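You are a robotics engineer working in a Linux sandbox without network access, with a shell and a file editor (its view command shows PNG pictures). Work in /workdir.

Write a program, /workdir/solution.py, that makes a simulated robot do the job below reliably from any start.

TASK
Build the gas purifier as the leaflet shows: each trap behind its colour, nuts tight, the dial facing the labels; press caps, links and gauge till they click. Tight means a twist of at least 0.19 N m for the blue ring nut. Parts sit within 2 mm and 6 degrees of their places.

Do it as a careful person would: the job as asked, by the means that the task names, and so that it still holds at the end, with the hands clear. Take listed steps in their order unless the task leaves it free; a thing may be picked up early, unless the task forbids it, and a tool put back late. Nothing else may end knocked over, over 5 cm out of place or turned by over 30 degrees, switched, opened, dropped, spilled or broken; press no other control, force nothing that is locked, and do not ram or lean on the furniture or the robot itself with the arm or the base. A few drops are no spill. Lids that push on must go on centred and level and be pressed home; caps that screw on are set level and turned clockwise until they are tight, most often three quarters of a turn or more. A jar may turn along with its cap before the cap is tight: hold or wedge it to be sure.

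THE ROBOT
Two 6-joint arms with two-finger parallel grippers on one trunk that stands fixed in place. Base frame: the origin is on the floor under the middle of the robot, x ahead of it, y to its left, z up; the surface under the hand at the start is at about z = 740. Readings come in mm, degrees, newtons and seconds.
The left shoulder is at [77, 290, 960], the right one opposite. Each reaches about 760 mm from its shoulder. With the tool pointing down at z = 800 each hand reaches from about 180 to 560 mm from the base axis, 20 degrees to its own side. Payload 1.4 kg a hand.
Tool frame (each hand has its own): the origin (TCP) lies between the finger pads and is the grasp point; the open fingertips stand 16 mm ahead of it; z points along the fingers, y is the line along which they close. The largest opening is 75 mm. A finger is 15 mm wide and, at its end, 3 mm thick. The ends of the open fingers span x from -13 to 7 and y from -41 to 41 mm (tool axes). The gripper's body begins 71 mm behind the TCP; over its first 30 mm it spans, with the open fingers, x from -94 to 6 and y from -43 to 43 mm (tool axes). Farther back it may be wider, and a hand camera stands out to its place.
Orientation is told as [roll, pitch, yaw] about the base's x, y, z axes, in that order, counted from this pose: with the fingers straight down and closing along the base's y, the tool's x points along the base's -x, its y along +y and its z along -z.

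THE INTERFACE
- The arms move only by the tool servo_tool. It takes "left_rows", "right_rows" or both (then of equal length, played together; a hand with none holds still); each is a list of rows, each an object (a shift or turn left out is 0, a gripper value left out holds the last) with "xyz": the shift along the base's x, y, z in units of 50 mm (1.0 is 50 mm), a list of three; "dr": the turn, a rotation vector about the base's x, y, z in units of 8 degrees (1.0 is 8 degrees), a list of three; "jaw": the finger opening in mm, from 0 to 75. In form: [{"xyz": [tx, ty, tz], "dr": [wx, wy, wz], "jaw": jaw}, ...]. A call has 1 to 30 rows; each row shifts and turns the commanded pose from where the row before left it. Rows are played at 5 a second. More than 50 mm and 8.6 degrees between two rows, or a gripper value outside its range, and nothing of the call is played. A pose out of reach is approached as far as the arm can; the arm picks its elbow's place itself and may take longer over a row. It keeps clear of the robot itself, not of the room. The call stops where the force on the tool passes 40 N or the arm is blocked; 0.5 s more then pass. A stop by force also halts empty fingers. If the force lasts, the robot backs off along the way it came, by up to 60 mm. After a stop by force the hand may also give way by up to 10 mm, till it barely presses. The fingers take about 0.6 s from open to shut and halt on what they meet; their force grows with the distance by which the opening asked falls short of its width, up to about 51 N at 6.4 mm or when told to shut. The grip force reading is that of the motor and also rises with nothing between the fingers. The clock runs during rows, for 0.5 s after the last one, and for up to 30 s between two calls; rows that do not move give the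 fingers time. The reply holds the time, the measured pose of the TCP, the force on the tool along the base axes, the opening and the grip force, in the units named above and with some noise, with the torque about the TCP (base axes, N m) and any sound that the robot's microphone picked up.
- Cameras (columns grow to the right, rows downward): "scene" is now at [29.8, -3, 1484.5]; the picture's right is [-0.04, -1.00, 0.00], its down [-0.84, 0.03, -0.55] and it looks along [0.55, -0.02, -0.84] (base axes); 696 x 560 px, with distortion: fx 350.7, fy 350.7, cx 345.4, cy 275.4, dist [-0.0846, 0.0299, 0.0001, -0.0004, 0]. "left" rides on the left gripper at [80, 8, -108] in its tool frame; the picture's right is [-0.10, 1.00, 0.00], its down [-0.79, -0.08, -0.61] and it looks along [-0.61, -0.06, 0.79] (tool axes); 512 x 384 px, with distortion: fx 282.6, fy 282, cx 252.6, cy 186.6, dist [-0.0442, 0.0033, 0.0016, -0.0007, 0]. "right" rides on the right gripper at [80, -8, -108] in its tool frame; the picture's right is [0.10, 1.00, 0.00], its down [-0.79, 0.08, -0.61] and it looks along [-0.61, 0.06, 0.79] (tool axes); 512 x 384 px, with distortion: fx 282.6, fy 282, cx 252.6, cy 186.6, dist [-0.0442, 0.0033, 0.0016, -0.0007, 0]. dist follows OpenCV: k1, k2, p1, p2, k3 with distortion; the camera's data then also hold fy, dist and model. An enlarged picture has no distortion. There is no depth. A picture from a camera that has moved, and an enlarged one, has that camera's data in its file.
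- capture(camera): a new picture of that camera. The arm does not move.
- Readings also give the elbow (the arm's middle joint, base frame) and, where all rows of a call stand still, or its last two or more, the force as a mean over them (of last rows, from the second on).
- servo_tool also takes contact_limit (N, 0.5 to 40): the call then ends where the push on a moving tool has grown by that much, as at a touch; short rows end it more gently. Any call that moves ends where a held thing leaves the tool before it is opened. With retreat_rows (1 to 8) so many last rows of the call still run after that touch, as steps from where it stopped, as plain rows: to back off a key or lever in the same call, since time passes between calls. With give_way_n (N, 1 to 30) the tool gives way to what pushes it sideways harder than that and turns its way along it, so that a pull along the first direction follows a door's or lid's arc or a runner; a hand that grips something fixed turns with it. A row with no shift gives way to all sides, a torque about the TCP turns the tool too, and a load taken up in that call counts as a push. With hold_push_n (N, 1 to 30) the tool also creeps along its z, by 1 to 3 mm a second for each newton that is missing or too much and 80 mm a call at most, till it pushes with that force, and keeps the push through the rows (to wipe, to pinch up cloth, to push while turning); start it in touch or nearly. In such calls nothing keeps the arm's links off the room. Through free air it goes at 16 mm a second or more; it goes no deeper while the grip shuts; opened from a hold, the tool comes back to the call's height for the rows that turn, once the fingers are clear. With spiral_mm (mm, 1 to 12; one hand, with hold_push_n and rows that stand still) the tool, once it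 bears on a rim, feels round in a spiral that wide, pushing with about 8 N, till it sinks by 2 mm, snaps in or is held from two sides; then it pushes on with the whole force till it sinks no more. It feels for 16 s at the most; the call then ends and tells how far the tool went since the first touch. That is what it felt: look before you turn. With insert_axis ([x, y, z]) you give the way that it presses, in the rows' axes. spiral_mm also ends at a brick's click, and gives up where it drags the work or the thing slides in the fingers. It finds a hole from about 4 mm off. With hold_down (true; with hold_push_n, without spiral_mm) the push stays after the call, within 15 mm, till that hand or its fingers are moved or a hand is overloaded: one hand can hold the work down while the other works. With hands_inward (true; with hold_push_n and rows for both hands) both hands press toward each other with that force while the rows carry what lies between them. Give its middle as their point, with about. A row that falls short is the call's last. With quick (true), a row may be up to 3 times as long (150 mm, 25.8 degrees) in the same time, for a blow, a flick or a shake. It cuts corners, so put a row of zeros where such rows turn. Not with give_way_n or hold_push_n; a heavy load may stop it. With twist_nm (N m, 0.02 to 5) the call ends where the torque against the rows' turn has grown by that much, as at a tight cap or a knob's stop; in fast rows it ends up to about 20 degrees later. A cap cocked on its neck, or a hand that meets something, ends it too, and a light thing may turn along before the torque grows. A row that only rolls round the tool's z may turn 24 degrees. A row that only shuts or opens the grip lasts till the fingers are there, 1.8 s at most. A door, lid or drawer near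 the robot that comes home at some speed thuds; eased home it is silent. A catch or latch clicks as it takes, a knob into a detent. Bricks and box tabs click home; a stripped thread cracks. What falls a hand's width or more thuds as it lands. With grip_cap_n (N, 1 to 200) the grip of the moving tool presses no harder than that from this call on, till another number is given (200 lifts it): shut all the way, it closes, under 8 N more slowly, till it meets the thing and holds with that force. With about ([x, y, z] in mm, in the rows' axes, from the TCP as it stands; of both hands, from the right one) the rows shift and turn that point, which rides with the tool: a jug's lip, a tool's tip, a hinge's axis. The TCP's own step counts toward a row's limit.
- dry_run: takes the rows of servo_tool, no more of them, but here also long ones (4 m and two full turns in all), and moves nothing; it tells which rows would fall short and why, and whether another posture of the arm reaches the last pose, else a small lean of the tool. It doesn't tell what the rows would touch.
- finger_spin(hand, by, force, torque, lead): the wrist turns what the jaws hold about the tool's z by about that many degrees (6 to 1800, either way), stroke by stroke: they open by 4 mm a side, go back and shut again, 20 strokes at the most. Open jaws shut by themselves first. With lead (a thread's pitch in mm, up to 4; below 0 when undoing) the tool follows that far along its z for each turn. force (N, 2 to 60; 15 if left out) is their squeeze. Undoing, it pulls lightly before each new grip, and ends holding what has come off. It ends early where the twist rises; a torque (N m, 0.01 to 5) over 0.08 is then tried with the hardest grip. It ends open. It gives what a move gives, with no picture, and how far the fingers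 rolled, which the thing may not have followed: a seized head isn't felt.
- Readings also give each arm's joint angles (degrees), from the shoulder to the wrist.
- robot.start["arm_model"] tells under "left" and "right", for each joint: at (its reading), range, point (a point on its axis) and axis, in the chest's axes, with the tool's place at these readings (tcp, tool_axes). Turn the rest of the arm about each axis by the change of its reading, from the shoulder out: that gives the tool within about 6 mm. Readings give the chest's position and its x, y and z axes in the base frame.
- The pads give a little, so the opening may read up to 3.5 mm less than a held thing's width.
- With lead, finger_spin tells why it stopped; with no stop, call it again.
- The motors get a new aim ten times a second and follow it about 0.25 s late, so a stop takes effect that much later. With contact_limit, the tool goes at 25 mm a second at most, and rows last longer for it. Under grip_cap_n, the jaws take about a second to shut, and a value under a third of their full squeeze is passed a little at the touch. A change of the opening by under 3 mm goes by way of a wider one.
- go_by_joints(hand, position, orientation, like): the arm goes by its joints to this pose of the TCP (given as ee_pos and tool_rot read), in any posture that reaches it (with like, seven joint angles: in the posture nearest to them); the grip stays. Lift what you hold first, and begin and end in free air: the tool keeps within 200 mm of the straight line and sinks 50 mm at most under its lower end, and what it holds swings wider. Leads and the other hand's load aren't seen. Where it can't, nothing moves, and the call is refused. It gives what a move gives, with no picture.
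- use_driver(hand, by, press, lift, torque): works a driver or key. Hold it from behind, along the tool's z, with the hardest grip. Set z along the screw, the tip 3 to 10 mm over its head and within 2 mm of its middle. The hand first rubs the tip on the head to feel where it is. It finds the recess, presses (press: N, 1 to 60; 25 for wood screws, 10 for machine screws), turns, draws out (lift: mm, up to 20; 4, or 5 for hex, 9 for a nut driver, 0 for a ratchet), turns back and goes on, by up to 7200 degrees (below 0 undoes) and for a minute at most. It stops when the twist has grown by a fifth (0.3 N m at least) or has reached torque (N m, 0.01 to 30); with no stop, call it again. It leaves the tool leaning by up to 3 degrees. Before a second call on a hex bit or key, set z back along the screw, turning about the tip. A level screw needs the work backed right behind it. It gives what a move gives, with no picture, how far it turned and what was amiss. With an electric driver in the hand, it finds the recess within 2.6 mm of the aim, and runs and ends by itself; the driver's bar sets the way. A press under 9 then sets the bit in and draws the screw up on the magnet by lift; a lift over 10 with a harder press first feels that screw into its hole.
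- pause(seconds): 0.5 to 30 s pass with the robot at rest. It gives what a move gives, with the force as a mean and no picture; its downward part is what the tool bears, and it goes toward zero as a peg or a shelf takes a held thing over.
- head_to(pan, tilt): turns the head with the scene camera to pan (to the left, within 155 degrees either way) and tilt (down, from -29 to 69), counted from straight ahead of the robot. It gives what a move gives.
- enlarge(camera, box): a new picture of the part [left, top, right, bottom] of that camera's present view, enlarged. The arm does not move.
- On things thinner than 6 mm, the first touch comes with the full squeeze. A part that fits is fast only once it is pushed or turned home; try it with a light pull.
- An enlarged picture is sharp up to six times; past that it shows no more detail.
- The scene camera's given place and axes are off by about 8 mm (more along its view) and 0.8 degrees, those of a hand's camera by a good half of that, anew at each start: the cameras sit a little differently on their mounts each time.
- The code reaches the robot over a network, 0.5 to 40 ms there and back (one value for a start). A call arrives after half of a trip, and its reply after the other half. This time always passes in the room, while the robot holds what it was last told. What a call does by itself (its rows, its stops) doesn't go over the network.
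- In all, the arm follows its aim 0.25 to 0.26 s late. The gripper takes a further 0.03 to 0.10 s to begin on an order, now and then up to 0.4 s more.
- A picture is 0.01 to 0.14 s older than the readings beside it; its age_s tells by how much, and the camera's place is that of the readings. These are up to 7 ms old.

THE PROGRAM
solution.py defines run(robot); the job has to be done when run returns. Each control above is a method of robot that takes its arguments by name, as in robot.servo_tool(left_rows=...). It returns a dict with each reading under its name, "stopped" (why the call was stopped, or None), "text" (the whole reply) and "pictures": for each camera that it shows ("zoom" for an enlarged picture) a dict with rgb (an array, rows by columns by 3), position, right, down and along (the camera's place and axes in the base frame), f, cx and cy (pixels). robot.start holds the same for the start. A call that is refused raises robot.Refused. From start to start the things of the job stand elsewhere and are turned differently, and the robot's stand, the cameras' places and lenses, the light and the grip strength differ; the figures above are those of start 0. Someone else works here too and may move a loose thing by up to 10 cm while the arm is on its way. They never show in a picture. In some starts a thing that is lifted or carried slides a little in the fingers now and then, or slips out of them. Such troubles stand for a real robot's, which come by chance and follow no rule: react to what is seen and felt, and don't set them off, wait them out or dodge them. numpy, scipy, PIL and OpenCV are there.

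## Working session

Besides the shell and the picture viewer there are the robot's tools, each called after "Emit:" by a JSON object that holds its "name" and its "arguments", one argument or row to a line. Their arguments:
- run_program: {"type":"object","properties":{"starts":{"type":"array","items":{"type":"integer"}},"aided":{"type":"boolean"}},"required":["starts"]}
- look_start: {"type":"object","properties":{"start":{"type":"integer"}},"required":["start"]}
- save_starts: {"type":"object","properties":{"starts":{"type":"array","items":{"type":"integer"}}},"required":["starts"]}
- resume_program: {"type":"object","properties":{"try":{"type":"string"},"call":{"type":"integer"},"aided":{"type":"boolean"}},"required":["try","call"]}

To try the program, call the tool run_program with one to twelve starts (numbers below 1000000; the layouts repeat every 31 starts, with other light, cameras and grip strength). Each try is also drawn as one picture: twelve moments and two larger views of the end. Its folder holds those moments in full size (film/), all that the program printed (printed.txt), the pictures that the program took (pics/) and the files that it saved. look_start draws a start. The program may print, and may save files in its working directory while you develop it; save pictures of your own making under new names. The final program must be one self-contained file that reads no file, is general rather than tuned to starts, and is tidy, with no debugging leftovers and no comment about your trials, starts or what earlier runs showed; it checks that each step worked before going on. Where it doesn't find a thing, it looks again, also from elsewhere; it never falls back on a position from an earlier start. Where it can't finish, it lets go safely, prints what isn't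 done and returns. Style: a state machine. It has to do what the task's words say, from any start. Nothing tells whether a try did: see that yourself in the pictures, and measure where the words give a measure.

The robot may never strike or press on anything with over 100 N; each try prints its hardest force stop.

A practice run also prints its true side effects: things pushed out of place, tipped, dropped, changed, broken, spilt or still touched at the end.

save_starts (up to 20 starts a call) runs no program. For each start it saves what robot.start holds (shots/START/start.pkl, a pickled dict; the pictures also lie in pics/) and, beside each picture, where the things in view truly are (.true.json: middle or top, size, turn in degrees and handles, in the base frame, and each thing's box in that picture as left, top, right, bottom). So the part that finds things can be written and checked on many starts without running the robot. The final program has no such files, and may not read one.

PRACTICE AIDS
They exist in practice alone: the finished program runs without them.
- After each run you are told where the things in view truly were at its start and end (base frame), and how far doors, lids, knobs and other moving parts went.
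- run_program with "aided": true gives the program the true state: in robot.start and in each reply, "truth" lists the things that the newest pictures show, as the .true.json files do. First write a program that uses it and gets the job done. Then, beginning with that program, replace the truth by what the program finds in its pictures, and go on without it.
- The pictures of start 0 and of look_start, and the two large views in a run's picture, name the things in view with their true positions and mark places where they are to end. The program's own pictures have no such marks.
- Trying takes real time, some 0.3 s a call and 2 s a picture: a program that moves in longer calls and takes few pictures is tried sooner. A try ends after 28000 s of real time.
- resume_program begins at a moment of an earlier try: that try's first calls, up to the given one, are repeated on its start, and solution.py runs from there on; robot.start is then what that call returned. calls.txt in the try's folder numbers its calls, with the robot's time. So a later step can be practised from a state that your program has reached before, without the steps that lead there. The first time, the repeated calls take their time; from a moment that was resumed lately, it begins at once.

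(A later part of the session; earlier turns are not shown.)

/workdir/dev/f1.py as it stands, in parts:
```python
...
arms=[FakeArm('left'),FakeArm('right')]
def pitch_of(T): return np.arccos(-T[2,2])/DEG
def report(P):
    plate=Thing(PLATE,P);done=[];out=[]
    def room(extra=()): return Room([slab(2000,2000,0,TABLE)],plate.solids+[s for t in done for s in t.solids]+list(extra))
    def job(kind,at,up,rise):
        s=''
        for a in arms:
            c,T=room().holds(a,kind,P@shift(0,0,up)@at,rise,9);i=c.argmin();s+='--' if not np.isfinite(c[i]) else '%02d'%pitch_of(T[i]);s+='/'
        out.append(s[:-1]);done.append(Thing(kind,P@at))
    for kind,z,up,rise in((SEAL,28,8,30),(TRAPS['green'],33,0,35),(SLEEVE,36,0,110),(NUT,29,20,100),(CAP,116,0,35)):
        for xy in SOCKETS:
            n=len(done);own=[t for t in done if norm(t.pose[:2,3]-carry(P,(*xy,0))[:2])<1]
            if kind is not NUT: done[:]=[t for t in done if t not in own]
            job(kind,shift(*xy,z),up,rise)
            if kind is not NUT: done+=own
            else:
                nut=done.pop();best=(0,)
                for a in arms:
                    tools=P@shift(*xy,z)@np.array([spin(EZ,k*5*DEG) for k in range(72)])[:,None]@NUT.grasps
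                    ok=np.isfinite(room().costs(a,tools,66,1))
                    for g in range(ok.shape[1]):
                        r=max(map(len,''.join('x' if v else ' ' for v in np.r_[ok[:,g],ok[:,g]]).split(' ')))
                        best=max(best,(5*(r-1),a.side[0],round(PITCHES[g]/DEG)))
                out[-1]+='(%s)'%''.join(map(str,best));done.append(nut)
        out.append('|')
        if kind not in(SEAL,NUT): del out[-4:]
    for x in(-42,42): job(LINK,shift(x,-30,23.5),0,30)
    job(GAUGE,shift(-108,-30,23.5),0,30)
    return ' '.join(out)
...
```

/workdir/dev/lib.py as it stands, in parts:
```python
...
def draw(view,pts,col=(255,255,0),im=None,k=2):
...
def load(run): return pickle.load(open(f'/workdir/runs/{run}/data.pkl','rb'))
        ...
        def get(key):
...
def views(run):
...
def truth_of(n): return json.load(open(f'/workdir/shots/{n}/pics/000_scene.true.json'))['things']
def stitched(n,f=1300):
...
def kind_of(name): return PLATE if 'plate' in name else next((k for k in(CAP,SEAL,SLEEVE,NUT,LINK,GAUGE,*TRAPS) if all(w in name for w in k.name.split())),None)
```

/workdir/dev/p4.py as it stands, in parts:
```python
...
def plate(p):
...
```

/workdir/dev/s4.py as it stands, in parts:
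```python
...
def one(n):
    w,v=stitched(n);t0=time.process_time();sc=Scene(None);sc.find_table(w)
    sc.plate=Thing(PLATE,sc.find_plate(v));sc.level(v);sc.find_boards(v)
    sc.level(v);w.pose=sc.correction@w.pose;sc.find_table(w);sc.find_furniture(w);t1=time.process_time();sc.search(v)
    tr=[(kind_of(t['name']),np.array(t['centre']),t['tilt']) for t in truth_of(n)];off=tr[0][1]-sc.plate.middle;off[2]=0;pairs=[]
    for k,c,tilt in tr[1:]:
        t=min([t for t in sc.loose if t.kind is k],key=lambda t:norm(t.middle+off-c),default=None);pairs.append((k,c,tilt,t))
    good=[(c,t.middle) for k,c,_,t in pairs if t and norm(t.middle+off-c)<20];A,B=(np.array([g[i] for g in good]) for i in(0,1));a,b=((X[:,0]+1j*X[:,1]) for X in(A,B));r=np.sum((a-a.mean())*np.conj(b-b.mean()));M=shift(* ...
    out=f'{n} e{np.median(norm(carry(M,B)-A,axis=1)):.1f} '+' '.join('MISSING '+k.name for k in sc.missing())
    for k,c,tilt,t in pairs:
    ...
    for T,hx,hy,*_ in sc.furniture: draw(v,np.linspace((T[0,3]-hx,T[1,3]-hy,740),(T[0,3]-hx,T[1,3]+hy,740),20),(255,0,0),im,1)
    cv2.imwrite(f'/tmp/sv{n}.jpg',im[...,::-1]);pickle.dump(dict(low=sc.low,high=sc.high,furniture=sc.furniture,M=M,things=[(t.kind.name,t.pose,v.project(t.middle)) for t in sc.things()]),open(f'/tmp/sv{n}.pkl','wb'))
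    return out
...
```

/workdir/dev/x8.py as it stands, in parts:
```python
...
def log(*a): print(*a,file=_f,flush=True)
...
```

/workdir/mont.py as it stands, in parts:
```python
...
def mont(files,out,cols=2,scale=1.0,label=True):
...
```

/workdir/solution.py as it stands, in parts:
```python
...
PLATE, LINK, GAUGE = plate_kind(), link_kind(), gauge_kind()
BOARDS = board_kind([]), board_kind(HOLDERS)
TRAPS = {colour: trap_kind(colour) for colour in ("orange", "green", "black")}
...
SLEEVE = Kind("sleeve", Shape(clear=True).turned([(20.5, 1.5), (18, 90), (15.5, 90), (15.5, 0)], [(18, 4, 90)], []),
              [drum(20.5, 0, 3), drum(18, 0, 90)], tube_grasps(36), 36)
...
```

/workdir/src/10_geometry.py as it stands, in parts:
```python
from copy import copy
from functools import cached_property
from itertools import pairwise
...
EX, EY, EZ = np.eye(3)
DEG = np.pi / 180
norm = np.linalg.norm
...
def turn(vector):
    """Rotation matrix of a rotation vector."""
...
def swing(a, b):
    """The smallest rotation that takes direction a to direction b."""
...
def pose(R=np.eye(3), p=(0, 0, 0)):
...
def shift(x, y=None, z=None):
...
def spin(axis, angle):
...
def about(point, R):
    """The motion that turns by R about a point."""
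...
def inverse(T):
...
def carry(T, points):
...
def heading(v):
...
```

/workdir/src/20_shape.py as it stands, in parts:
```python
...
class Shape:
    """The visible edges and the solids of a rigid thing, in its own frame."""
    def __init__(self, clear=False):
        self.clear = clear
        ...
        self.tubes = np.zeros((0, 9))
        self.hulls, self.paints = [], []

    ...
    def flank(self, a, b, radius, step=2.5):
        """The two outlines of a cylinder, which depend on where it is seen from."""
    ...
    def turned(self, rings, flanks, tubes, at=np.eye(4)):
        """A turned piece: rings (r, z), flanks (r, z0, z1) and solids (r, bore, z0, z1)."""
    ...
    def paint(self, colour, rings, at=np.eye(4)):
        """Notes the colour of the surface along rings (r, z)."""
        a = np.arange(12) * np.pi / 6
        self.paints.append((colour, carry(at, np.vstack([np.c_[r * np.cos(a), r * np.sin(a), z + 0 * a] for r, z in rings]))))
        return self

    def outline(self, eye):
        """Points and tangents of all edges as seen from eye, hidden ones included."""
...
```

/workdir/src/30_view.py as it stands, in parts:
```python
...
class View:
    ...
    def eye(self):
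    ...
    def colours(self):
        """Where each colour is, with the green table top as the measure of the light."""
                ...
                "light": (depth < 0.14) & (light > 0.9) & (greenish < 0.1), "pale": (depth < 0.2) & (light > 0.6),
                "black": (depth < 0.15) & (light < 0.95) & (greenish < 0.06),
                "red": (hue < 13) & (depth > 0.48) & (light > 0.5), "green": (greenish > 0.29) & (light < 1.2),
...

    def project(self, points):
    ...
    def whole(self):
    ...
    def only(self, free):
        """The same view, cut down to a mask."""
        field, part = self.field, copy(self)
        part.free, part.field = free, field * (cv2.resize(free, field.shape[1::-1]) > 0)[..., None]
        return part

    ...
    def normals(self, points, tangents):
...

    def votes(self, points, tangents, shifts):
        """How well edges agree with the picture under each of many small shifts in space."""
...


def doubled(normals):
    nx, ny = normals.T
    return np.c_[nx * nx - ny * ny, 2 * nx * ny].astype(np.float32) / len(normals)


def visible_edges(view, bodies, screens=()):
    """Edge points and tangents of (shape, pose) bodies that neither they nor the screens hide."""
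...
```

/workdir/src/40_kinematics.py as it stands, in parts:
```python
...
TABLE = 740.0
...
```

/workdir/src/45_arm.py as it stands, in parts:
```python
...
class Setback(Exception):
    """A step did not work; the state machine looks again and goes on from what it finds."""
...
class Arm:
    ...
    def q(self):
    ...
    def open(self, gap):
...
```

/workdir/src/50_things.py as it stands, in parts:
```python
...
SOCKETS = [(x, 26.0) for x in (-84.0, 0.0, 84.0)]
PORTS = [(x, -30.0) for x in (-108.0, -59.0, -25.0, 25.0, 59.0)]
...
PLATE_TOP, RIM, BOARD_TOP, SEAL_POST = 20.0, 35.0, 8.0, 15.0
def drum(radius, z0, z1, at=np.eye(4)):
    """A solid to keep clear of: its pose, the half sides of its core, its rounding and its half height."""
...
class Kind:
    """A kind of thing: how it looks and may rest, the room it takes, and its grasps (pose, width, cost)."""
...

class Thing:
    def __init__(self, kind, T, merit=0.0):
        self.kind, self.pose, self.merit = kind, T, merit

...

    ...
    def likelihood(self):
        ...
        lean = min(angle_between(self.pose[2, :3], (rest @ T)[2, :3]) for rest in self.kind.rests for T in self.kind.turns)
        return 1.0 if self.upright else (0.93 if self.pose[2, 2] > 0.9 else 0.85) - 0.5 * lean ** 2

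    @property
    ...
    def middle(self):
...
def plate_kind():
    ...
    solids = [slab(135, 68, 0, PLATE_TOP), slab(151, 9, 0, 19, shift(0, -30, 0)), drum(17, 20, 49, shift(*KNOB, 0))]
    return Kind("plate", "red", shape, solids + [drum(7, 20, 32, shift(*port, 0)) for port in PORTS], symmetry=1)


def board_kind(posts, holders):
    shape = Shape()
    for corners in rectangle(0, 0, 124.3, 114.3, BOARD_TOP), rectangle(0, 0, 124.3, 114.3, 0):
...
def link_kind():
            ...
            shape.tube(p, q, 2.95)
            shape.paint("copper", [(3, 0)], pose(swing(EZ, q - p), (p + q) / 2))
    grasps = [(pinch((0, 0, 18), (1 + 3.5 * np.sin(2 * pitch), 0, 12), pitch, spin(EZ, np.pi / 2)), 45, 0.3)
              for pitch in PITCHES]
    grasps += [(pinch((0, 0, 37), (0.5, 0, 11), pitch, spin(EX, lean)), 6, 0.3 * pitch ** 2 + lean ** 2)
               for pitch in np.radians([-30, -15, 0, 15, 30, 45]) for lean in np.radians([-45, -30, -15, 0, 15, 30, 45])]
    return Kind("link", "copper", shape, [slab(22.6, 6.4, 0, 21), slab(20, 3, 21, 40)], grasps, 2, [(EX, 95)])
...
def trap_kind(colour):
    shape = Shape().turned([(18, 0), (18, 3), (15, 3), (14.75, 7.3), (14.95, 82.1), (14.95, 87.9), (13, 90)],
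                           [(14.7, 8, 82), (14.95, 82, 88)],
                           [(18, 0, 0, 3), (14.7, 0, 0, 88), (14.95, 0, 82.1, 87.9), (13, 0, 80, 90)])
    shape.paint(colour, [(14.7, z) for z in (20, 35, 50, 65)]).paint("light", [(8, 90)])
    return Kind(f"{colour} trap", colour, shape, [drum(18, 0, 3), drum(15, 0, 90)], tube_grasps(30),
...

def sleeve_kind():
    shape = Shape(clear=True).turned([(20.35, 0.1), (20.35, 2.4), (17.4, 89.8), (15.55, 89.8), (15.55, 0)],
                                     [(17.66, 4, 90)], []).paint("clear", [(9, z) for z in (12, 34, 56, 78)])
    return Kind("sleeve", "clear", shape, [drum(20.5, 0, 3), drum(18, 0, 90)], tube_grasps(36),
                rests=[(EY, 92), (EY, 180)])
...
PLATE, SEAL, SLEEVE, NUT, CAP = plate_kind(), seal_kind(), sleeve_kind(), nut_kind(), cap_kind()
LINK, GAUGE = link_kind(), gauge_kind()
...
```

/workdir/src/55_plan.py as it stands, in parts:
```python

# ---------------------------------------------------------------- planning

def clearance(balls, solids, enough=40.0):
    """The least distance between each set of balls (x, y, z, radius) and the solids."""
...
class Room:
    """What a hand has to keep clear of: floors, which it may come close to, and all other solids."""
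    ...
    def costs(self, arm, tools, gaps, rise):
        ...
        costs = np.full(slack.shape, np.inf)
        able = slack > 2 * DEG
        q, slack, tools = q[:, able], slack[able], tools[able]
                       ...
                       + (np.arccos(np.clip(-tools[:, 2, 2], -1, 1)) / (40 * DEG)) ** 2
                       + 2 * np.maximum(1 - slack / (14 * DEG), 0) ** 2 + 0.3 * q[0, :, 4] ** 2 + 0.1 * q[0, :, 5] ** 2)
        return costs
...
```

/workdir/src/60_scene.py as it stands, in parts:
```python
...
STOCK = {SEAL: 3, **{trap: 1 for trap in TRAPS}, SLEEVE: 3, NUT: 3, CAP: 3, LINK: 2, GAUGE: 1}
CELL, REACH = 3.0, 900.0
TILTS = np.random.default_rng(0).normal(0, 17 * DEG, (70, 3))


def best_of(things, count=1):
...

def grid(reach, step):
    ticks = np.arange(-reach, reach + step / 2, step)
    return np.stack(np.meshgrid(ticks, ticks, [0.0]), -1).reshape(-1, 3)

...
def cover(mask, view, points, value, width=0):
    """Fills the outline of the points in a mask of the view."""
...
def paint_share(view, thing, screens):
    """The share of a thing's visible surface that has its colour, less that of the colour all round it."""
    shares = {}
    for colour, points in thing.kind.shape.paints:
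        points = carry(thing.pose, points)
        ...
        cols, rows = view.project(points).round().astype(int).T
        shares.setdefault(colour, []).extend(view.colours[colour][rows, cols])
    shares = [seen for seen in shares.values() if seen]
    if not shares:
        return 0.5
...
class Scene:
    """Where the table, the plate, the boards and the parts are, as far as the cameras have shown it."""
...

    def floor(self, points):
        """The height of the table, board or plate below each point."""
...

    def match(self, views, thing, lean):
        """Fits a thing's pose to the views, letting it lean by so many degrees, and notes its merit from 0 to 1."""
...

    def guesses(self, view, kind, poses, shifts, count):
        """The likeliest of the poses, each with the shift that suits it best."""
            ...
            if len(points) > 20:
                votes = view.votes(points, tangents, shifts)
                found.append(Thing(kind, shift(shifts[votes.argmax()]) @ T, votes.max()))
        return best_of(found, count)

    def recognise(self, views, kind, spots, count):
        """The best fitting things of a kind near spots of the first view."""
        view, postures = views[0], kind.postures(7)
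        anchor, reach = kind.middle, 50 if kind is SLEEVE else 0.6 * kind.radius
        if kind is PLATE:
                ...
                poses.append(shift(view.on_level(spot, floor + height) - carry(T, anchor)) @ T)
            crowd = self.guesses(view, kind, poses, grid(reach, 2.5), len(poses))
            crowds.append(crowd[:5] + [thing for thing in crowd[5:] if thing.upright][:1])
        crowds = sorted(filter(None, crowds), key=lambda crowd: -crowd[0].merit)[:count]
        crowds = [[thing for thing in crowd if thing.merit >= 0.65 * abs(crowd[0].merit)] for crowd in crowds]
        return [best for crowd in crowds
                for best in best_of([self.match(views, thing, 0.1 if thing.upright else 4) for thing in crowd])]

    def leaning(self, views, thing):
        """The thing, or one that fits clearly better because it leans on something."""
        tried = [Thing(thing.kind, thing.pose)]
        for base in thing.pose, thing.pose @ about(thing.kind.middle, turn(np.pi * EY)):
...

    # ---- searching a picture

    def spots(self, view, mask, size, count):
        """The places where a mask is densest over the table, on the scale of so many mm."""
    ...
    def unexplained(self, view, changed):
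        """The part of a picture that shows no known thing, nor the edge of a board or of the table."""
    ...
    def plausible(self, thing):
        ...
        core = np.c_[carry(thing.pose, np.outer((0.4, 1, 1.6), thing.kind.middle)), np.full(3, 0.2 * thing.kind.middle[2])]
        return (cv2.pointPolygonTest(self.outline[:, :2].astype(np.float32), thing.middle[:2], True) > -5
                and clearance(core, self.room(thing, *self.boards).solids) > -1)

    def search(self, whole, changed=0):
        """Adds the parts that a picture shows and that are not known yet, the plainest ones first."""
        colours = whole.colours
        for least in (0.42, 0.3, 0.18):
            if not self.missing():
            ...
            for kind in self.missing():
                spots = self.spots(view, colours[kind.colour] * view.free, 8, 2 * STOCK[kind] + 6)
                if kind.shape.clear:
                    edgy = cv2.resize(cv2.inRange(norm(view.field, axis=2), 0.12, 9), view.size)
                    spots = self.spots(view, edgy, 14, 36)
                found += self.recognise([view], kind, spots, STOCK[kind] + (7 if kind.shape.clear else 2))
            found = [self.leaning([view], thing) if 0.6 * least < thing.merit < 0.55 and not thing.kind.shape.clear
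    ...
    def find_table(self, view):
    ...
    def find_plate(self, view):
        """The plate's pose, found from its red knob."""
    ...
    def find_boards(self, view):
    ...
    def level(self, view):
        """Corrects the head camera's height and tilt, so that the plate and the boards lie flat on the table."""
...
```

```bash
cd /workdir/dev && cat >> lib.py <<'E'
def saved_scene(n,drop=(),pics=True):
    d=pickle.load(open(f'/tmp/sv{n}.pkl','rb'));sc=Scene(None);sc.furniture=d['furniture'];v=None
    if pics:
        w,v=stitched(n);sc.find_table(w);sc.plate=Thing(PLATE,sc.find_plate(v));sc.level(v);sc.find_boards(v);sc.level(v);w.pose=sc.correction@w.pose;sc.find_table(w)
    else: sc.plate=Thing(PLATE,d['things'][0][1]);sc.boards=[Thing(k,t[1]) for k,t in zip(BOARDS,d['things'][1:])];sc.outline=d['outline'];sc.low,sc.high=d['low'],d['high']
    sc.loose=[Thing(kind_of(k),T) for k,T,p in d['things'][3:] if k not in drop];return sc,v,d['M']
E
sed -i 's/dict(low=sc.low/dict(outline=sc.outline,low=sc.low/' s4.py; cat > b1.py <<'E'
from lib import *
import lib
ims=[]
for n,kind in((9,GAUGE),(0,GAUGE),(16,GAUGE),(16,TRAPS[0]),(15,TRAPS[0]),(23,SLEEVE),(26,SLEEVE)):
    sc,v,M=saved_scene(n,[kind.name]);v.colours;u=v.only(sc.unexplained(v,0))
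    sp=sc.spots(u,v.colours['black']*u.free,8,1) if kind is GAUGE else [v.project(carry(inverse(M),t['centre'])) for t in truth_of(n) if kind_of(t['name']) is kind and t['tilt']>45]
    L=[];m=sc.match
    def mm(vs,t,l):
        vote=t.merit;m(vs,t,l);L.append(f'[{np.arccos(min(1,t.pose[2,2]))/DEG:.0f} {heading(t.pose[:,2 if kind.round else 0])/DEG:.0f} v{vote:.2f} p{paint_share(u,t,[]):.2f} m{t.merit:.2f}]');return t
    sc.match=mm;r=sc.recognise([u],kind,sp,1);print(n,*L[:5])
    x,y=sp[0].astype(int);im=draw(v,visible_edges(u,[r[0].body])[0],k=1);raw=v.rgb.copy()
    if kind is GAUGE: raw[v.colours['black'],0]=160
    ims.append(np.vstack([np.pad(I,((99,99),(99,99),(0,0)))[y:y+198,x:x+198] for I in(raw,im)]))
mont(ims,'/tmp/a.jpg',7)
E
python3 b1.py
```

```text
9 [0 -168 v0.32 p0.83 m0.45] [73 -159 v0.27 p0.71 m0.28] [0 8 v0.27 p0.43 m0.18] [0 -168 v0.21 p0.76 m0.43] [0 -168 v0.21 p0.83 m0.45]
0 [0 120 v0.22 p0.00 m0.11] [0 -59 v0.19 p0.22 m0.16] [0 120 v0.19 p0.00 m0.11] [63 122 v0.17 p0.10 m0.12] [0 -59 v0.17 p0.22 m0.16]
16 [0 34 v0.40 p0.21 m0.22] [62 33 v0.36 p0.21 m0.15] [0 -147 v0.32 p0.27 m0.17] [0 34 v0.31 p0.21 m0.22] [62 -148 v0.30 p0.27 m0.14]
16 [96 99 v0.22 p0.89 m0.27] [95 96 v0.19 p0.89 m0.23] [89 82 v0.17 p0.52 m0.08] [96 99 v0.17 p0.89 m0.27] [86 -79 v0.17 p0.95 m0.22]
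15 [90 83 v0.31 p1.00 m0.35] [93 -96 v0.28 p0.50 m0.23] [94 -96 v0.23 p0.50 m0.23] [89 83 v0.21 p1.00 m0.35]
23 [90 -37 v0.20 p0.41 m0.13] [90 143 v0.17 p0.30 m0.11] [90 -37 v0.15 p0.29 m0.11] [97 6 v0.14 p1.00 m0.20]
26 [90 -31 v0.21 p0.47 m0.15] [97 -177 v0.16 p0.14 m0.05] [92 171 v0.16 p1.00 m0.22] [96 174 v0.16 p0.00 m0.03] [88 -9 v0.15 p0.00 m0.03]
```

View /tmp/a.jpg

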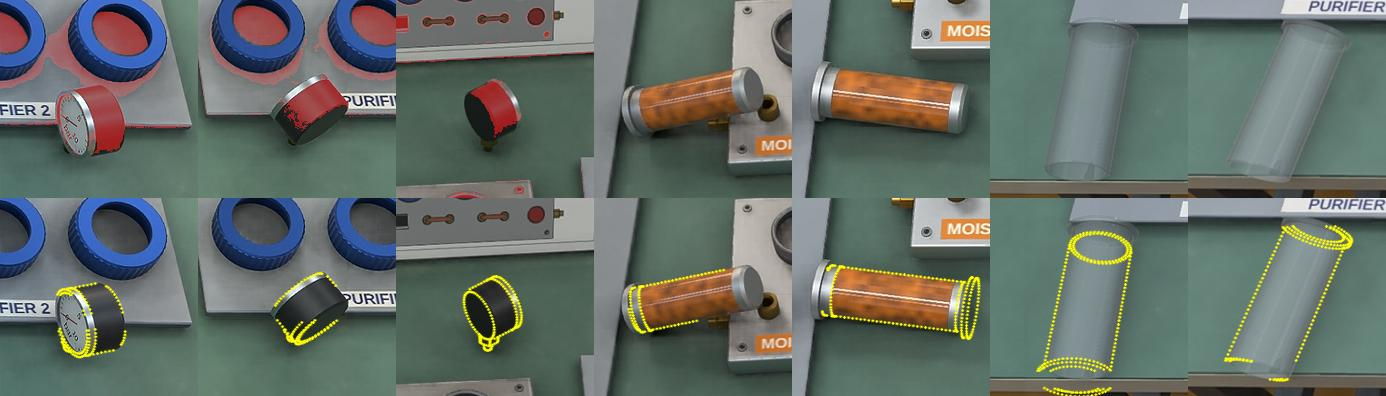

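```bash
cd /workdir && python3 - <<'E'
p='src/50_things.py';s=open(p).read()
s=s.replace('.paint("light", [(8, 90)])','.paint("pale", [(8, 90), (17, 3)])')
a=s.index('def sleeve_kind');b=s.index('    return Kind("sleeve"')
s=s[:a]+'''def sleeve_kind():
    shape = Shape(clear=True).turned([(20.35, 0.1), (20.35, 2.4), (17.4, 89.8), (15.55, 89.8), (15.55, 0)], [], [])
    shape.paint("clear", [(9, z) for z in (6, 25, 45, 65, 84)]).flank(4 * EZ, 90 * EZ, 17.66, 1.1)
'''+s[b:]
s=s.replace('''def board_kind(posts, holders):
    shape = Shape()''','''def board_kind(posts, holders):
    shape = Shape().paint("light", [(60, BOARD_TOP), (105, BOARD_TOP)])''')
s=s.replace('''            shape.paint("copper", [(3, 0)], pose(swing(EZ, q - p), (p + q) / 2))''','''            shape.paint("copper", [(2.9, 0)], pose(swing(EZ, q - p), (p + q) / 2))''')
open(p,'w').write(s)
p='src/20_shape.py';s=open(p).read()
s=s.replace('self.hulls, self.paints = [], []','self.hulls, self.paints = [], {}')
s=s.replace('''        self.paints.append((colour, carry(at, np.vstack([np.c_[r * np.cos(a), r * np.sin(a), z + 0 * a] for r, z in rings]))))
''','''        rings = [carry(at, np.c_[r * np.cos(a), r * np.sin(a), z + 0 * a]) for r, z in rings]
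        self.paints[colour] = np.vstack([self.paints.get(colour, np.zeros((0, 3))), *rings])
''')
open(p,'w').write(s)
p='src/30_view.py';s=open(p).read()
s=s.replace('''"black": (depth < 0.15) & (light < 0.95) & (greenish < 0.06),''','''"black": (depth < 0.15) & (light < 0.88) & (greenish < 0.06) | (depth < 0.3) & (light < 0.42),''')
a=s.index('    def votes');b=s.index('\n\ndef doubled')
s=s[:a]+'''    def shifted(self, points, shifts):
        """Where points lie in the picture under each of many small shifts in space."""
        pixels = self.project(points).astype(np.float32)
        rates = self.project(points + np.eye(3)[:, None]).astype(np.float32) - pixels
        return pixels + np.tensordot(shifts.astype(np.float32), rates, 1)

    def votes(self, points, tangents, shifts):
        """How well edges agree with the picture under each shift."""
        field = cv2.remap(self.field, (self.shifted(points, shifts) - 0.5) / 2, None, cv2.INTER_LINEAR)
        return field.reshape(len(shifts), -1) @ doubled(self.normals(points, tangents)[1]).ravel()

    def tinted(self, colour, points, shifts):
        """The share of the points that meet a colour under each shift."""
        return cv2.remap(self.colours[colour].view(np.uint8), self.shifted(points, shifts), None, cv2.INTER_NEAREST).mean(1)
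'''+s[b:]
s=s.replace('''        field, part = self.field, copy(self)
        part.free, part.field = free, field * (cv2.resize(free, field.shape[1::-1]) > 0)[..., None]
''','''        field, colours, part = self.field, self.colours, copy(self)
        part.free, part.colours = free, colours
        part.field = field * (cv2.resize(free, field.shape[1::-1]) > 0)[..., None]
''')
open(p,'w').write(s)
p='src/60_scene.py';s=open(p).read()
s=s.replace('''                votes = view.votes(points, tangents, shifts)
''','''                tinted = view.tinted(kind.colour, carry(T, kind.shape.paints[kind.colour][::2]), shifts)
                votes = view.votes(points, tangents, shifts) * (0.3 + tinted ** 2)
''')
s=s.replace('''    shares = {}
    for colour, points in thing.kind.shape.paints:''','''    shares = []
    for colour, points in thing.kind.shape.paints.items():''').replace('''        shares.setdefault(colour, []).extend(view.colours[colour][rows, cols])
    shares = [seen for seen in shares.values() if seen]
''','''        shares += [view.colours[colour][rows, cols]] * bool(len(points))
''').replace('        colours = whole.colours\n','').replace('view, colours[kind.colour] *','view, view.colours[kind.colour] *')
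open(p,'w').write(s)
E
cd dev; cat > b2.py <<'E'
from lib import *
sc,v,M=saved_scene(9,['gauge']);pl=sc.plausible
def f(t): print(t.kind.name,round(t.merit,2),t.middle,t.pose[2,2],pl(t));return pl(t)
sc.plausible=f;sc.search(v)
E
python3 b2.py; time python3 s4.py 0 6 9 11 12 15 16 20 21 23 26 27 28 30 2>&1 | tail -31 | sed 's/  */ /g'
```

```text
gauge 0.48 [ 342.01 -294.25  770.98] 0.9999999959007256 True
0 e0.7 | l44/13
6 e0.9 BAD green trap [-3 -4 5] 97/93 m0.31 | l41/12 g31/97
9 e1.0 |
11 e0.9 BAD sleeve [-5 -3 7] 83/92 m0.40 | s40/83
12 e1.0 | c70/13 c59/13
15 e0.7 BAD sleeve [ 0 -2 6] 99/92 m0.34 | c61/14 o38/94 s34/99
16 e0.8 BAD orange trap [ 4 -3 -5] 107/69 m0.37 | o37/107
20 e0.5 BAD cap [-5 3 5] 159/8 m0.26 | c26/159
21 e0.8 BAD orange trap [ 3 -3 -5] 104/73 m0.35 | o35/104
23 e0.3 LOST sleeve | c59/13 s21/82
26 e0.7 BAD sleeve [-5 -3 6] 84/92 m0.30 | s30/84
27 e0.8 MISSING sleeve LOST sleeve | c61/12 l39/90 l37/13
28 e0.9 | g42/65 s36/91 l27
30 e0.5 |
real	2m38.936s
user	4m53.799s
sys	0m0.712s
```

```bash
cd /workdir/dev && sed -i 's/^for n,kind in.*/for n,kind in((23,SLEEVE),(27,SLEEVE),(11,SLEEVE),(6,TRAPS[1]),(21,TRAPS[0])):/' b1.py && python3 b1.py
```

```text
23 [99 7 v0.24 p1.00 m0.27] [82 -0 v0.22 p1.00 m0.28] [101 178 v0.21 p1.00 m0.25] [92 -178 v0.19 p1.00 m0.30] [100 179 v0.18 p1.00 m0.24]
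27 [87 3 v0.21 p1.00 m0.26] [88 3 v0.20 p1.00 m0.25] [92 -177 v0.19 p1.00 m0.26] [95 22 v0.16 p0.96 m0.10] [81 9 v0.15 p1.00 m0.13]
11 [83 0 v0.38 p1.00 m0.40] [93 -179 v0.37 p1.00 m0.37] [93 -179 v0.34 p1.00 m0.37] [83 0 v0.32 p1.00 m0.40] [83 0 v0.28 p1.00 m0.40]
6 [91 95 v0.26 p0.76 m0.29] [88 -86 v0.23 p0.67 m0.18] [91 94 v0.23 p0.76 m0.29]
21 [98 96 v0.21 p0.90 m0.28] [95 99 v0.18 p1.00 m0.32] [87 -80 v0.17 p0.79 m0.22] [94 99 v0.17 p1.00 m0.31] [87 -80 v0.16 p0.76 m0.21]
```

View /tmp/a.jpg

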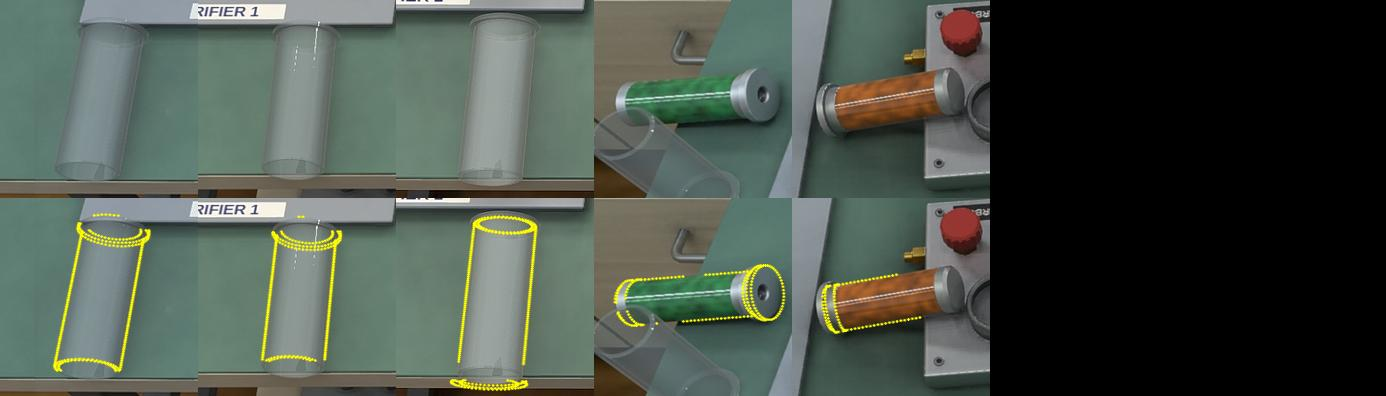

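```bash
cd /workdir && python3 - <<'E'
p='src/50_things.py';s=open(p).read()
s=s.replace('[(18, 0), (18, 3), (15, 3),','[(4.3, 0), (18, 0), (18, 3), (15, 3),')
s=s.replace('''        return 1.0 if self.upright else (0.93 if self.pose[2, 2] > 0.9 else 0.85) - 0.5 * lean ** 2
''','''        return (1.0 if self.pose[2, 2] > 0.9 else 0.87) - 0.06 * (lean > 3 * DEG) - 0.3 * lean ** 2
''').replace('np.radians([-45, -30, -15, 0, 15, 30, 45])]','np.radians([-30, -20, -10, 0, 10, 20, 30])]')
s=s.replace('''

class Thing:''','''
    def tilts(self):
        """Turns about its middle by up to 26 degrees, in steps of a few mm at its ends."""
        step = (4.3 if self.round else 5.2) / self.radius
        ticks = step * np.arange(-6, 7)
        vectors = np.stack(np.meshgrid(ticks, ticks, [0.0] if self.round else ticks), -1).reshape(-1, 3)
        return [about(self.middle, turn(vector)) for vector in vectors if norm(vector) < 26 * DEG]


class Thing:''',1)
open(p,'w').write(s)
p='src/60_scene.py';s=open(p).read()
s=s.replace('TILTS = np.random.default_rng(0).normal(0, 17 * DEG, (70, 3))\n','').replace('CELL, REACH = 3.0, 900.0','CELL, REACH, SHARP_FOCUS = 3.0, 880.0, 1300.0')
s=s.replace('''def grid(reach, step):
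    ticks = np.arange(-reach, reach + step / 2, step)
    return np.stack(np.meshgrid(ticks, ticks, [0.0]), -1).reshape(-1, 3)''','''def grid(reach, step, rise=0.0):
    ticks = [step * np.arange(-(size // step), size // step + 1) for size in (reach, reach, rise)]
    return np.stack(np.meshgrid(*ticks), -1).reshape(-1, 3)''')
a=s.index('    def guesses');b=s.index('    def recognise')
s=s[:a]+'''    def guesses(self, views, kind, poses, shifts):
        """A thing for each pose, with the shift that suits it best; the likeliest first."""
        found = []
        for T in poses:
            votes = np.zeros(len(shifts))
            for view in views:
                points, tangents = visible_edges(view.whole, [(kind.shape, T)])
                if len(points) > 20:
                    tinted = view.tinted(kind.colour, carry(T, kind.shape.paints[kind.colour][::2]), shifts)
                    votes += view.votes(points, tangents, shifts) * (0.3 + tinted ** 2)
            found.append(Thing(kind, shift(shifts[votes.argmax()]) @ T, votes.max()))
        return best_of(found, len(found))

'''+s[b:]
s=s.replace('self.guesses(view, kind, poses, grid(reach, 2.5), len(poses))','self.guesses(views, kind, poses, grid(reach, 2.5))').replace('sorted(filter(None, crowds), key','sorted(crowds, key').replace('self.match(views, thing, 0.1 if thing.upright else 4)','self.match(views, thing)').replace('def match(self, views, thing, lean):','def match(self, views, thing, lean=0.03):')
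s=s.replace('50 if kind is SLEEVE else 0.6 * kind.radius','40 if kind is SLEEVE else 0.6 * kind.radius')
a=s.index('        tried = [Thing(thing.kind, thing.pose)]');b=s.index('    # ---- searching a picture')
s=s[:a]+'''        kind, tried = thing.kind, [copy(thing)]
        shifts = grid(7.5, 2.5, 12.5 * (len(views) > 1))
        ray = thing.middle - views[0].eye
        shifts[:, :2] += shifts[:, 2:] * ray[:2] / ray[2]
        flip = about(kind.middle, turn(np.pi * (EY if kind.round else EZ)))
        for base in [thing.pose, thing.pose @ flip][:1 if kind in (SEAL, LINK) else 2]:
            tried += self.guesses(views, kind, [base @ tilt for tilt in kind.tilts()], shifts)[:3]
        return best_of([self.match(views, other, 10) for other in tried] + [thing])[0]

'''+s[b:]
s=s.replace('''                    spots = self.spots(view, edgy, 14, 36)
''','''                    grey = (view.colours["clear"] > view.colours["black"]) * view.free
                    for board in self.boards:
                        cover(grey, view, board.corners, 0)
                    spots = np.vstack([self.spots(view, edgy, 14, 26), self.spots(view, grey, 14, 8)])
''')
open(p,'w').write(s)
E
cd dev; (python3 s4.py > /tmp/s4.txt 2>&1 &) ; sed -i "s/TRAPS\['green'\]/TRAPS[1]/;s/(SLEEVE,36,0,110),(NUT,29,20,100),(CAP,116,0,35)/(SLEEVE,38,0,100),(NUT,28,22,80),(CAP,119,0,30)/;s/23.5/22/" f1.py; python3 f1.py | awk '{print}' | sed -n '1,31p' | grep -E -- '--/--|\((-5|0|5|10|15|20)[lr)]|[45][0-9]/--|--/[45][0-9]'
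```

```text
3 [553, 71, 3, 303] 00/24 15/38 30/54 | 38/38(165l54) 38/54(30l54) 62/--(5l54) | 35/24 48/35 00/30
21 [501, 31, 95, 253] 24/08 08/16 00/24 | 38/38(130r54) 16/38(30r54) 38/38(135l54) | --/-- 35/-- --/15
24 [540, 69, -171, 353] 38/49 24/30 07/15 | 54/--(15l54) 38/30(30l54) 38/38(155r54) | 24/-- 19/48 --/--
29 [532, 133, -16, 303] 00/38 07/44 30/54 | 38/44(175l54) 15/54(25r54) 30/62(0) | 24/24 35/35 00/30
```

```bash
cd /workdir && python3 - <<'E'
p='src/55_plan.py';s=open(p).read()
s=s.replace('able = slack > 2 * DEG','able = (slack > 2 * DEG) & (np.abs(tools[..., 2, 1]) < 0.52)')
s=s.replace('''+ 0.3 * q[0, :, 4] ** 2 + 0.1 * q[0, :, 5] ** 2)''','''+ 3 * tools[:, 2, 1] ** 2
                       + 0.3 * q[0, :, 4] ** 2 + 0.1 * q[0, :, 5] ** 2)''')
s=s.replace('# ---------------------------------------------------------------- planning','# ---------------------------------------------------------------- keeping clear')
open(p,'w').write(s)
p='src/50_things.py';s=open(p).read()
s=s.replace('''    return Kind("plate", "red", shape, solids + [drum(7, 20, 32, shift(*port, 0)) for port in PORTS], symmetry=1)''','''    solids += [drum(7, 20, 32, shift(*port, 0)) for port in PORTS] + [drum(21.6, 20, RIM, shift(*at, 0)) for at in SOCKETS]
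    return Kind("plate", "red", shape, solids, symmetry=1)''').replace('0.3 * pitch ** 2 + lean ** 2','0.3 * pitch ** 2')
open(p,'w').write(s)
p='src/10_geometry.py';s=open(p).read();s=s.replace('from functools','from dataclasses import dataclass\nfrom enum import Enum, auto\nfrom functools',1);open(p,'w').write(s)
E
cat > src/70_planner.py <<'E'


# ---------------------------------------------------------------- choosing what to do

HOVER, PICK_SPARE, PLACE_SPARE, REGRASP = 22.0, 16.0, 10.0, 1.5


@dataclass(eq=False)
class Job:
    """A place on the plate to fill. Heights count from the seat: where the part enters, is caught and is let go."""
    kind: Kind
    seat: np.ndarray
    entry: float
    caught: float
    release: float = 0.0
    thing: Thing = None
    done: bool = False
    turned: float = 0.0
    failures: int = 0

    @property
    def clicks(self):
        return self.kind in (CAP, LINK, GAUGE)


def leaflet():
    """The steps of the leaflet in their order, each with its jobs."""
    def on_sockets(kinds, z, *heights):
        return [Job(kind, shift(*socket, z), *heights) for kind, socket in zip(kinds, SOCKETS)]

    return [on_sockets([SEAL] * 3, 28, 11, 9.5, 9), on_sockets(TRAPS, 33, 6, 3), on_sockets([SLEEVE] * 3, 38, 85, 80, 2),
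            on_sockets([NUT] * 3, 32, 82, 76, 20), on_sockets([CAP] * 3, 119, 9, 5),
            [Job(LINK, shift(x, PORTS[0][1], 22), 10, 6) for x in (-42, 42)], [Job(GAUGE, shift(*PORTS[0], 22), 10, 6)]]


@dataclass
class Move:
    """An arm takes a thing with a grasp and brings it to a goal: its job's seat, or a free place if there is no job."""
    cost: float
    arm: Arm
    thing: Thing
    grasp: int
    tool: np.ndarray
    goal: np.ndarray
    job: Job


@dataclass
class Strokes:
    """How a nut is turned: the hand's grasp, the nut's heading where a stroke begins, and the stroke's angle."""
    cost: float
    arm: Arm
    grasp: int
    begin: float
    angle: float


def cheapest(options):
    return min((option for option in options if option and option.cost < np.inf), key=lambda option: option.cost,
               default=None)


class Planner:
    def __init__(self, scene, arms):
        self.scene, self.arms = scene, arms
        self.grudges = {}

    def grudge(self, kind):
        """Extra costs, by arm and grasp, of what has been tried in vain."""
        return self.grudges.setdefault(kind, np.zeros((len(self.arms), len(kind.grasps))))

    def holds(self, room, kind, T, rise, spare):
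        costs, tools = zip(*(room.holds(arm, kind, T, rise, spare) for arm in self.arms))
        return np.array(costs), np.array(tools)

    def seatings(self, room, job, plate):
        """The cost of fitting a part with each arm and grasp, and the part's pose at its seat."""
        up = shift(0, 0, job.release)
        costs, tools = self.holds(room, job.kind, up @ plate @ job.seat, job.entry + HOVER - job.release, PLACE_SPARE)
        return costs, inverse(up) @ tools @ np.linalg.inv(job.kind.grasps)

    def lift(self, thing):
        """How far a thing has to rise to come free of all round it."""
        heights = np.arange(35, 125, 10)
        balls = np.c_[thing.corners, np.zeros(len(thing.corners))] + np.outer(heights, np.r_[EZ, 0])[:, None]
        under = [solid for other in self.scene.fitted if norm((other.middle - thing.middle)[:2]) < 15 for solid in other.solids]
        return heights[np.argmax(clearance(balls, under) > 15)]

    def picks(self, thing, *without):
        costs, tools = self.holds(self.scene.room(thing, *without), thing.kind, thing.pose, self.lift(thing) + 10, PICK_SPARE)
        return costs + self.grudge(thing.kind), tools

    def strokes(self, room, T):
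        """The best way to turn a nut at a pose."""
        count, step = 72, 5 * DEG
        tools = np.array([shift(T[:3, 3]) @ spin(EZ, -i * step) for i in range(count)])[:, None] @ NUT.grasps
        options = []
        for arm, grudge in zip(self.arms, self.grudge(NUT)):
            worst = costs = room.costs(arm, tools, NUT.widths + PLACE_SPARE, 10) + grudge
            for length in range(1, 19):
                worst = np.maximum(worst, np.roll(costs, -length, 0))
                first, grasp = np.unravel_index(worst.argmin(), worst.shape)
                options.append(Strokes(worst.min() + 3 * np.log(18 / length), arm, grasp, -first * step, length * step))
        return cheapest(option for option in options if option.angle > 12 * DEG)

    def free_places(self, thing, rests, fence, each):
        """Poses in which a thing can be set down with room round it, near the middle and near each arm."""
        scene, kind = self.scene, thing.kind
        spots = grid(480, 20) + (400, 0, TABLE)
        spots = spots[[scene.inside_table(spot) > kind.radius + 25 and spot[0] < 680 for spot in spots]]
        rim = [scene.floor(spots + step) for step in grid(kind.radius + 5, kind.radius + 5)]
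        spots[:, 2] = rim[0]
        room = clearance(np.c_[spots + 20 * EZ, np.full(len(spots), kind.radius)][:, None], scene.room(thing).solids + fence)
        good = (np.ptp(rim, axis=0) == 0) & (room > 14)
        spots, cramped = spots[good], 3 * (40 - room[good])
        poses = []
        for wish in [(400, 0), (400, 250), (400, -250), (400, 0)] * each * bool(len(spots)):
            spot = spots[np.argmin(norm(spots[:, :2] - wish, axis=1) + cramped)]
            cramped = cramped + 500 * (norm(spots - spot, axis=1) < 70)
            for rest in rests:
                turns = 1 if kind.round and abs(rest[2, 2]) > 0.99 else 8
                foot = shift(spot - np.r_[carry(rest, kind.middle)[:2], carry(rest, kind.corners)[:, 2].min()])
                poses += [about(spot, turn(2 * np.pi * i / turns * EZ)) @ foot @ rest for i in range(turns)]
        return poses

    def stopovers(self, thing, rests, fence=(), each=2):
        """The costs of setting a thing down at free places with each arm and grasp, and its poses there."""
        room, poses = self.scene.room(thing), self.free_places(thing, rests, list(fence), each)
        if not poses:
            raise Setback(f"there is no free place for the {thing.kind.name}")
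        costs, tools = map(np.array, zip(*(self.holds(room, thing.kind, T, 45, PICK_SPARE + 4) for T in poses)))
        return costs, tools @ np.linalg.inv(thing.kind.grasps)

    def move(self, thing, picks, costs, goals, job):
        """The cheapest move, given the costs and goals by place, arm and grasp."""
        total = picks[0] + costs
        place, arm, grasp = np.unravel_index(total.argmin(), total.shape)
        return Move(total.min(), self.arms[arm], thing, grasp, picks[1][arm, grasp], goals[place, arm, grasp], job)

    def fit(self, job):
        """The next move toward a job: straight to its seat, or to a place where the part is taken anew."""
        scene, options = self.scene, []
        for thing in scene.loose:
            if thing.kind is job.kind:
                picks, (costs, goals) = self.picks(thing), self.seatings(scene.room(thing), job, scene.plate.pose)
                options.append((self.move(thing, picks, 3 * costs[None], goals[None], job), picks, 3 * costs))
        best = cheapest(option[0] for option in options)
        for rests, each, rounds in (job.kind.rests[:1], 2, 1), (job.kind.rests[:3], 1, 1), (job.kind.rests[:3], 1, 2):
            for direct, picks, onward in sorted(options, key=lambda option: option[1][0].min()):
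                if picks[0].min() + onward.min() + REGRASP + 1 < (best.cost if best else np.inf):
                    costs, goals = self.stopovers(direct.thing, rests, each=each)
                    for _ in range(rounds):
                        via = costs + (costs + onward).min((1, 2), keepdims=True) + REGRASP
                        onward = via.min(0)
                    best = cheapest([best, self.move(direct.thing, picks, via, goals, None)])
            if best:
                return best
        return None

    def aside(self, thing, fence):
        """A move that takes a thing out of fenced-off solids."""
        rests = thing.kind.rests[:1 if thing.upright else 2]
        return cheapest([self.move(thing, self.picks(thing), *self.stopovers(thing, rests, fence, 1), None)])

    def unblock(self, job):
        """A move that takes away what keeps the hands from a job's seat or from its part."""
        scene = self.scene
        wanted = [thing for thing in scene.loose if thing.kind is job.kind and self.picks(thing, *scene.loose)[0].min() < np.inf]
        blocked = [thing.middle for thing in wanted]
        if self.seatings(scene.room(), job, scene.plate.pose)[0].min() == np.inf or job.thing:
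            blocked, wanted = [(scene.plate.pose @ job.seat)[:3, 3]], []
        for spot in blocked:
            for thing in sorted(scene.loose, key=lambda thing: norm(thing.middle - spot) - thing.kind.radius):
                if 1 < norm(thing.middle - spot) < 170:
                    move = self.aside(thing, [drum(170, -200, 200, shift(spot))])
                    if move:
                        return move
        return None

    def hardship(self, plate, limit):
        """The cost of the hardest job with the plate at a pose; the count ends once it passes the limit."""
        steps, worst = leaflet(), 0.0
        floors, solids = self.scene.room().floors, self.scene.furniture + Thing(PLATE, plate).solids
        built = []
        for job in sum(steps, []):
            job.thing = Thing(job.kind, plate @ job.seat)
        for step in steps:
            built += step
            for job in step if step[0].kind in (NUT, LINK, GAUGE) else ():
                room = Room(floors, solids + [solid for other in built if other is not job for solid in other.thing.solids])
                worst = max(worst, self.seatings(room, job, plate)[0].min())
                if job.kind is NUT and worst < limit:
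                    strokes = self.strokes(room, job.thing.pose)
                    worst = max(worst, strokes.cost / 2 if strokes else np.inf)
                if worst >= limit:
                    return worst
        return worst
E
python3 - <<'E'
p='/workdir/src/60_scene.py';s=open(p).read()
s=s.replace('''cv2.pointPolygonTest(self.outline[:, :2].astype(np.float32), thing.middle[:2], True) > -5
                and clearance(core, self.room(thing, *self.boards).solids) > -1)''','''self.inside_table(thing.middle) > -5 and clearance(core, self.room(thing, *self.boards).solids) > -1''').replace('return (self.inside_table','return self.inside_table')
s=s.replace('''    def floor(self''','''    def inside_table(self, point):
        return cv2.pointPolygonTest(self.outline[:, :2].astype(np.float32), point[:2], True)

    def floor(self''')
open(p,'w').write(s)
E
cat > dev/f2.py <<'E'
from lib import *
from f1 import arms,pitch_of
import time
def one(n):
    sc,_,_=saved_scene(n,pics=False);pl=Planner(sc,arms);t0=time.process_time();out=f'{n} h{pl.hardship(sc.plate.pose,99):.1f}:'
    for step in leaflet():
        for job in sorted(step,key=lambda j:-(sc.plate.pose@j.seat)[0,3]):
            for k in range(5):
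                m=pl.fit(job);u=''
                if not m: m=pl.unblock(job);u='U'
                if not m: out+=f' FAIL {job.kind.name}'+str([(t.middle.round().tolist(),float(pl.picks(t)[0].min().round(1))) for t in sc.loose if t.kind is job.kind]);break
                G=m.thing.kind.grasps[m.grasp]
                if not m.job or k or m.cost>9 and job.kind is not NUT: out+=f' {u}{m.thing.kind.name[:3]}{m.arm.side[0].upper()}{pitch_of(m.tool):.0f}>{pitch_of(m.goal@G):.0f}'+(f'({m.cost:.0f})' if m.job else '~' if m.goal[2,2]>.99 else '_')
                m.thing.pose=m.goal
                if m.job: sc.loose.remove(m.thing);sc.fitted.append(m.thing);break
    return out+f' {time.process_time()-t0:.0f}s'
if __name__=='__main__':
    import multiprocessing as mp
    with mp.Pool(2) as p:
        for o in p.imap(one,[int(a) for a in sys.argv[1:]] or range(31)): print(o,flush=True)
E
while pgrep -f s4.py >/dev/null; do sleep 5; done; grep -E 'BAD|LOST|MISS|Err' /tmp/s4.txt | sed 's/  */ /g'
```

```text
16 e0.7 BAD orange trap [ 4 -3 -5] 107/69 m0.33 | o33/107
20 e0.9 BAD cap [-9 5 9] 37/8 m0.28 | c28/37
21 e0.9 BAD orange trap [ 2 -3 -4] 105/73 m0.35 | o35/105
```

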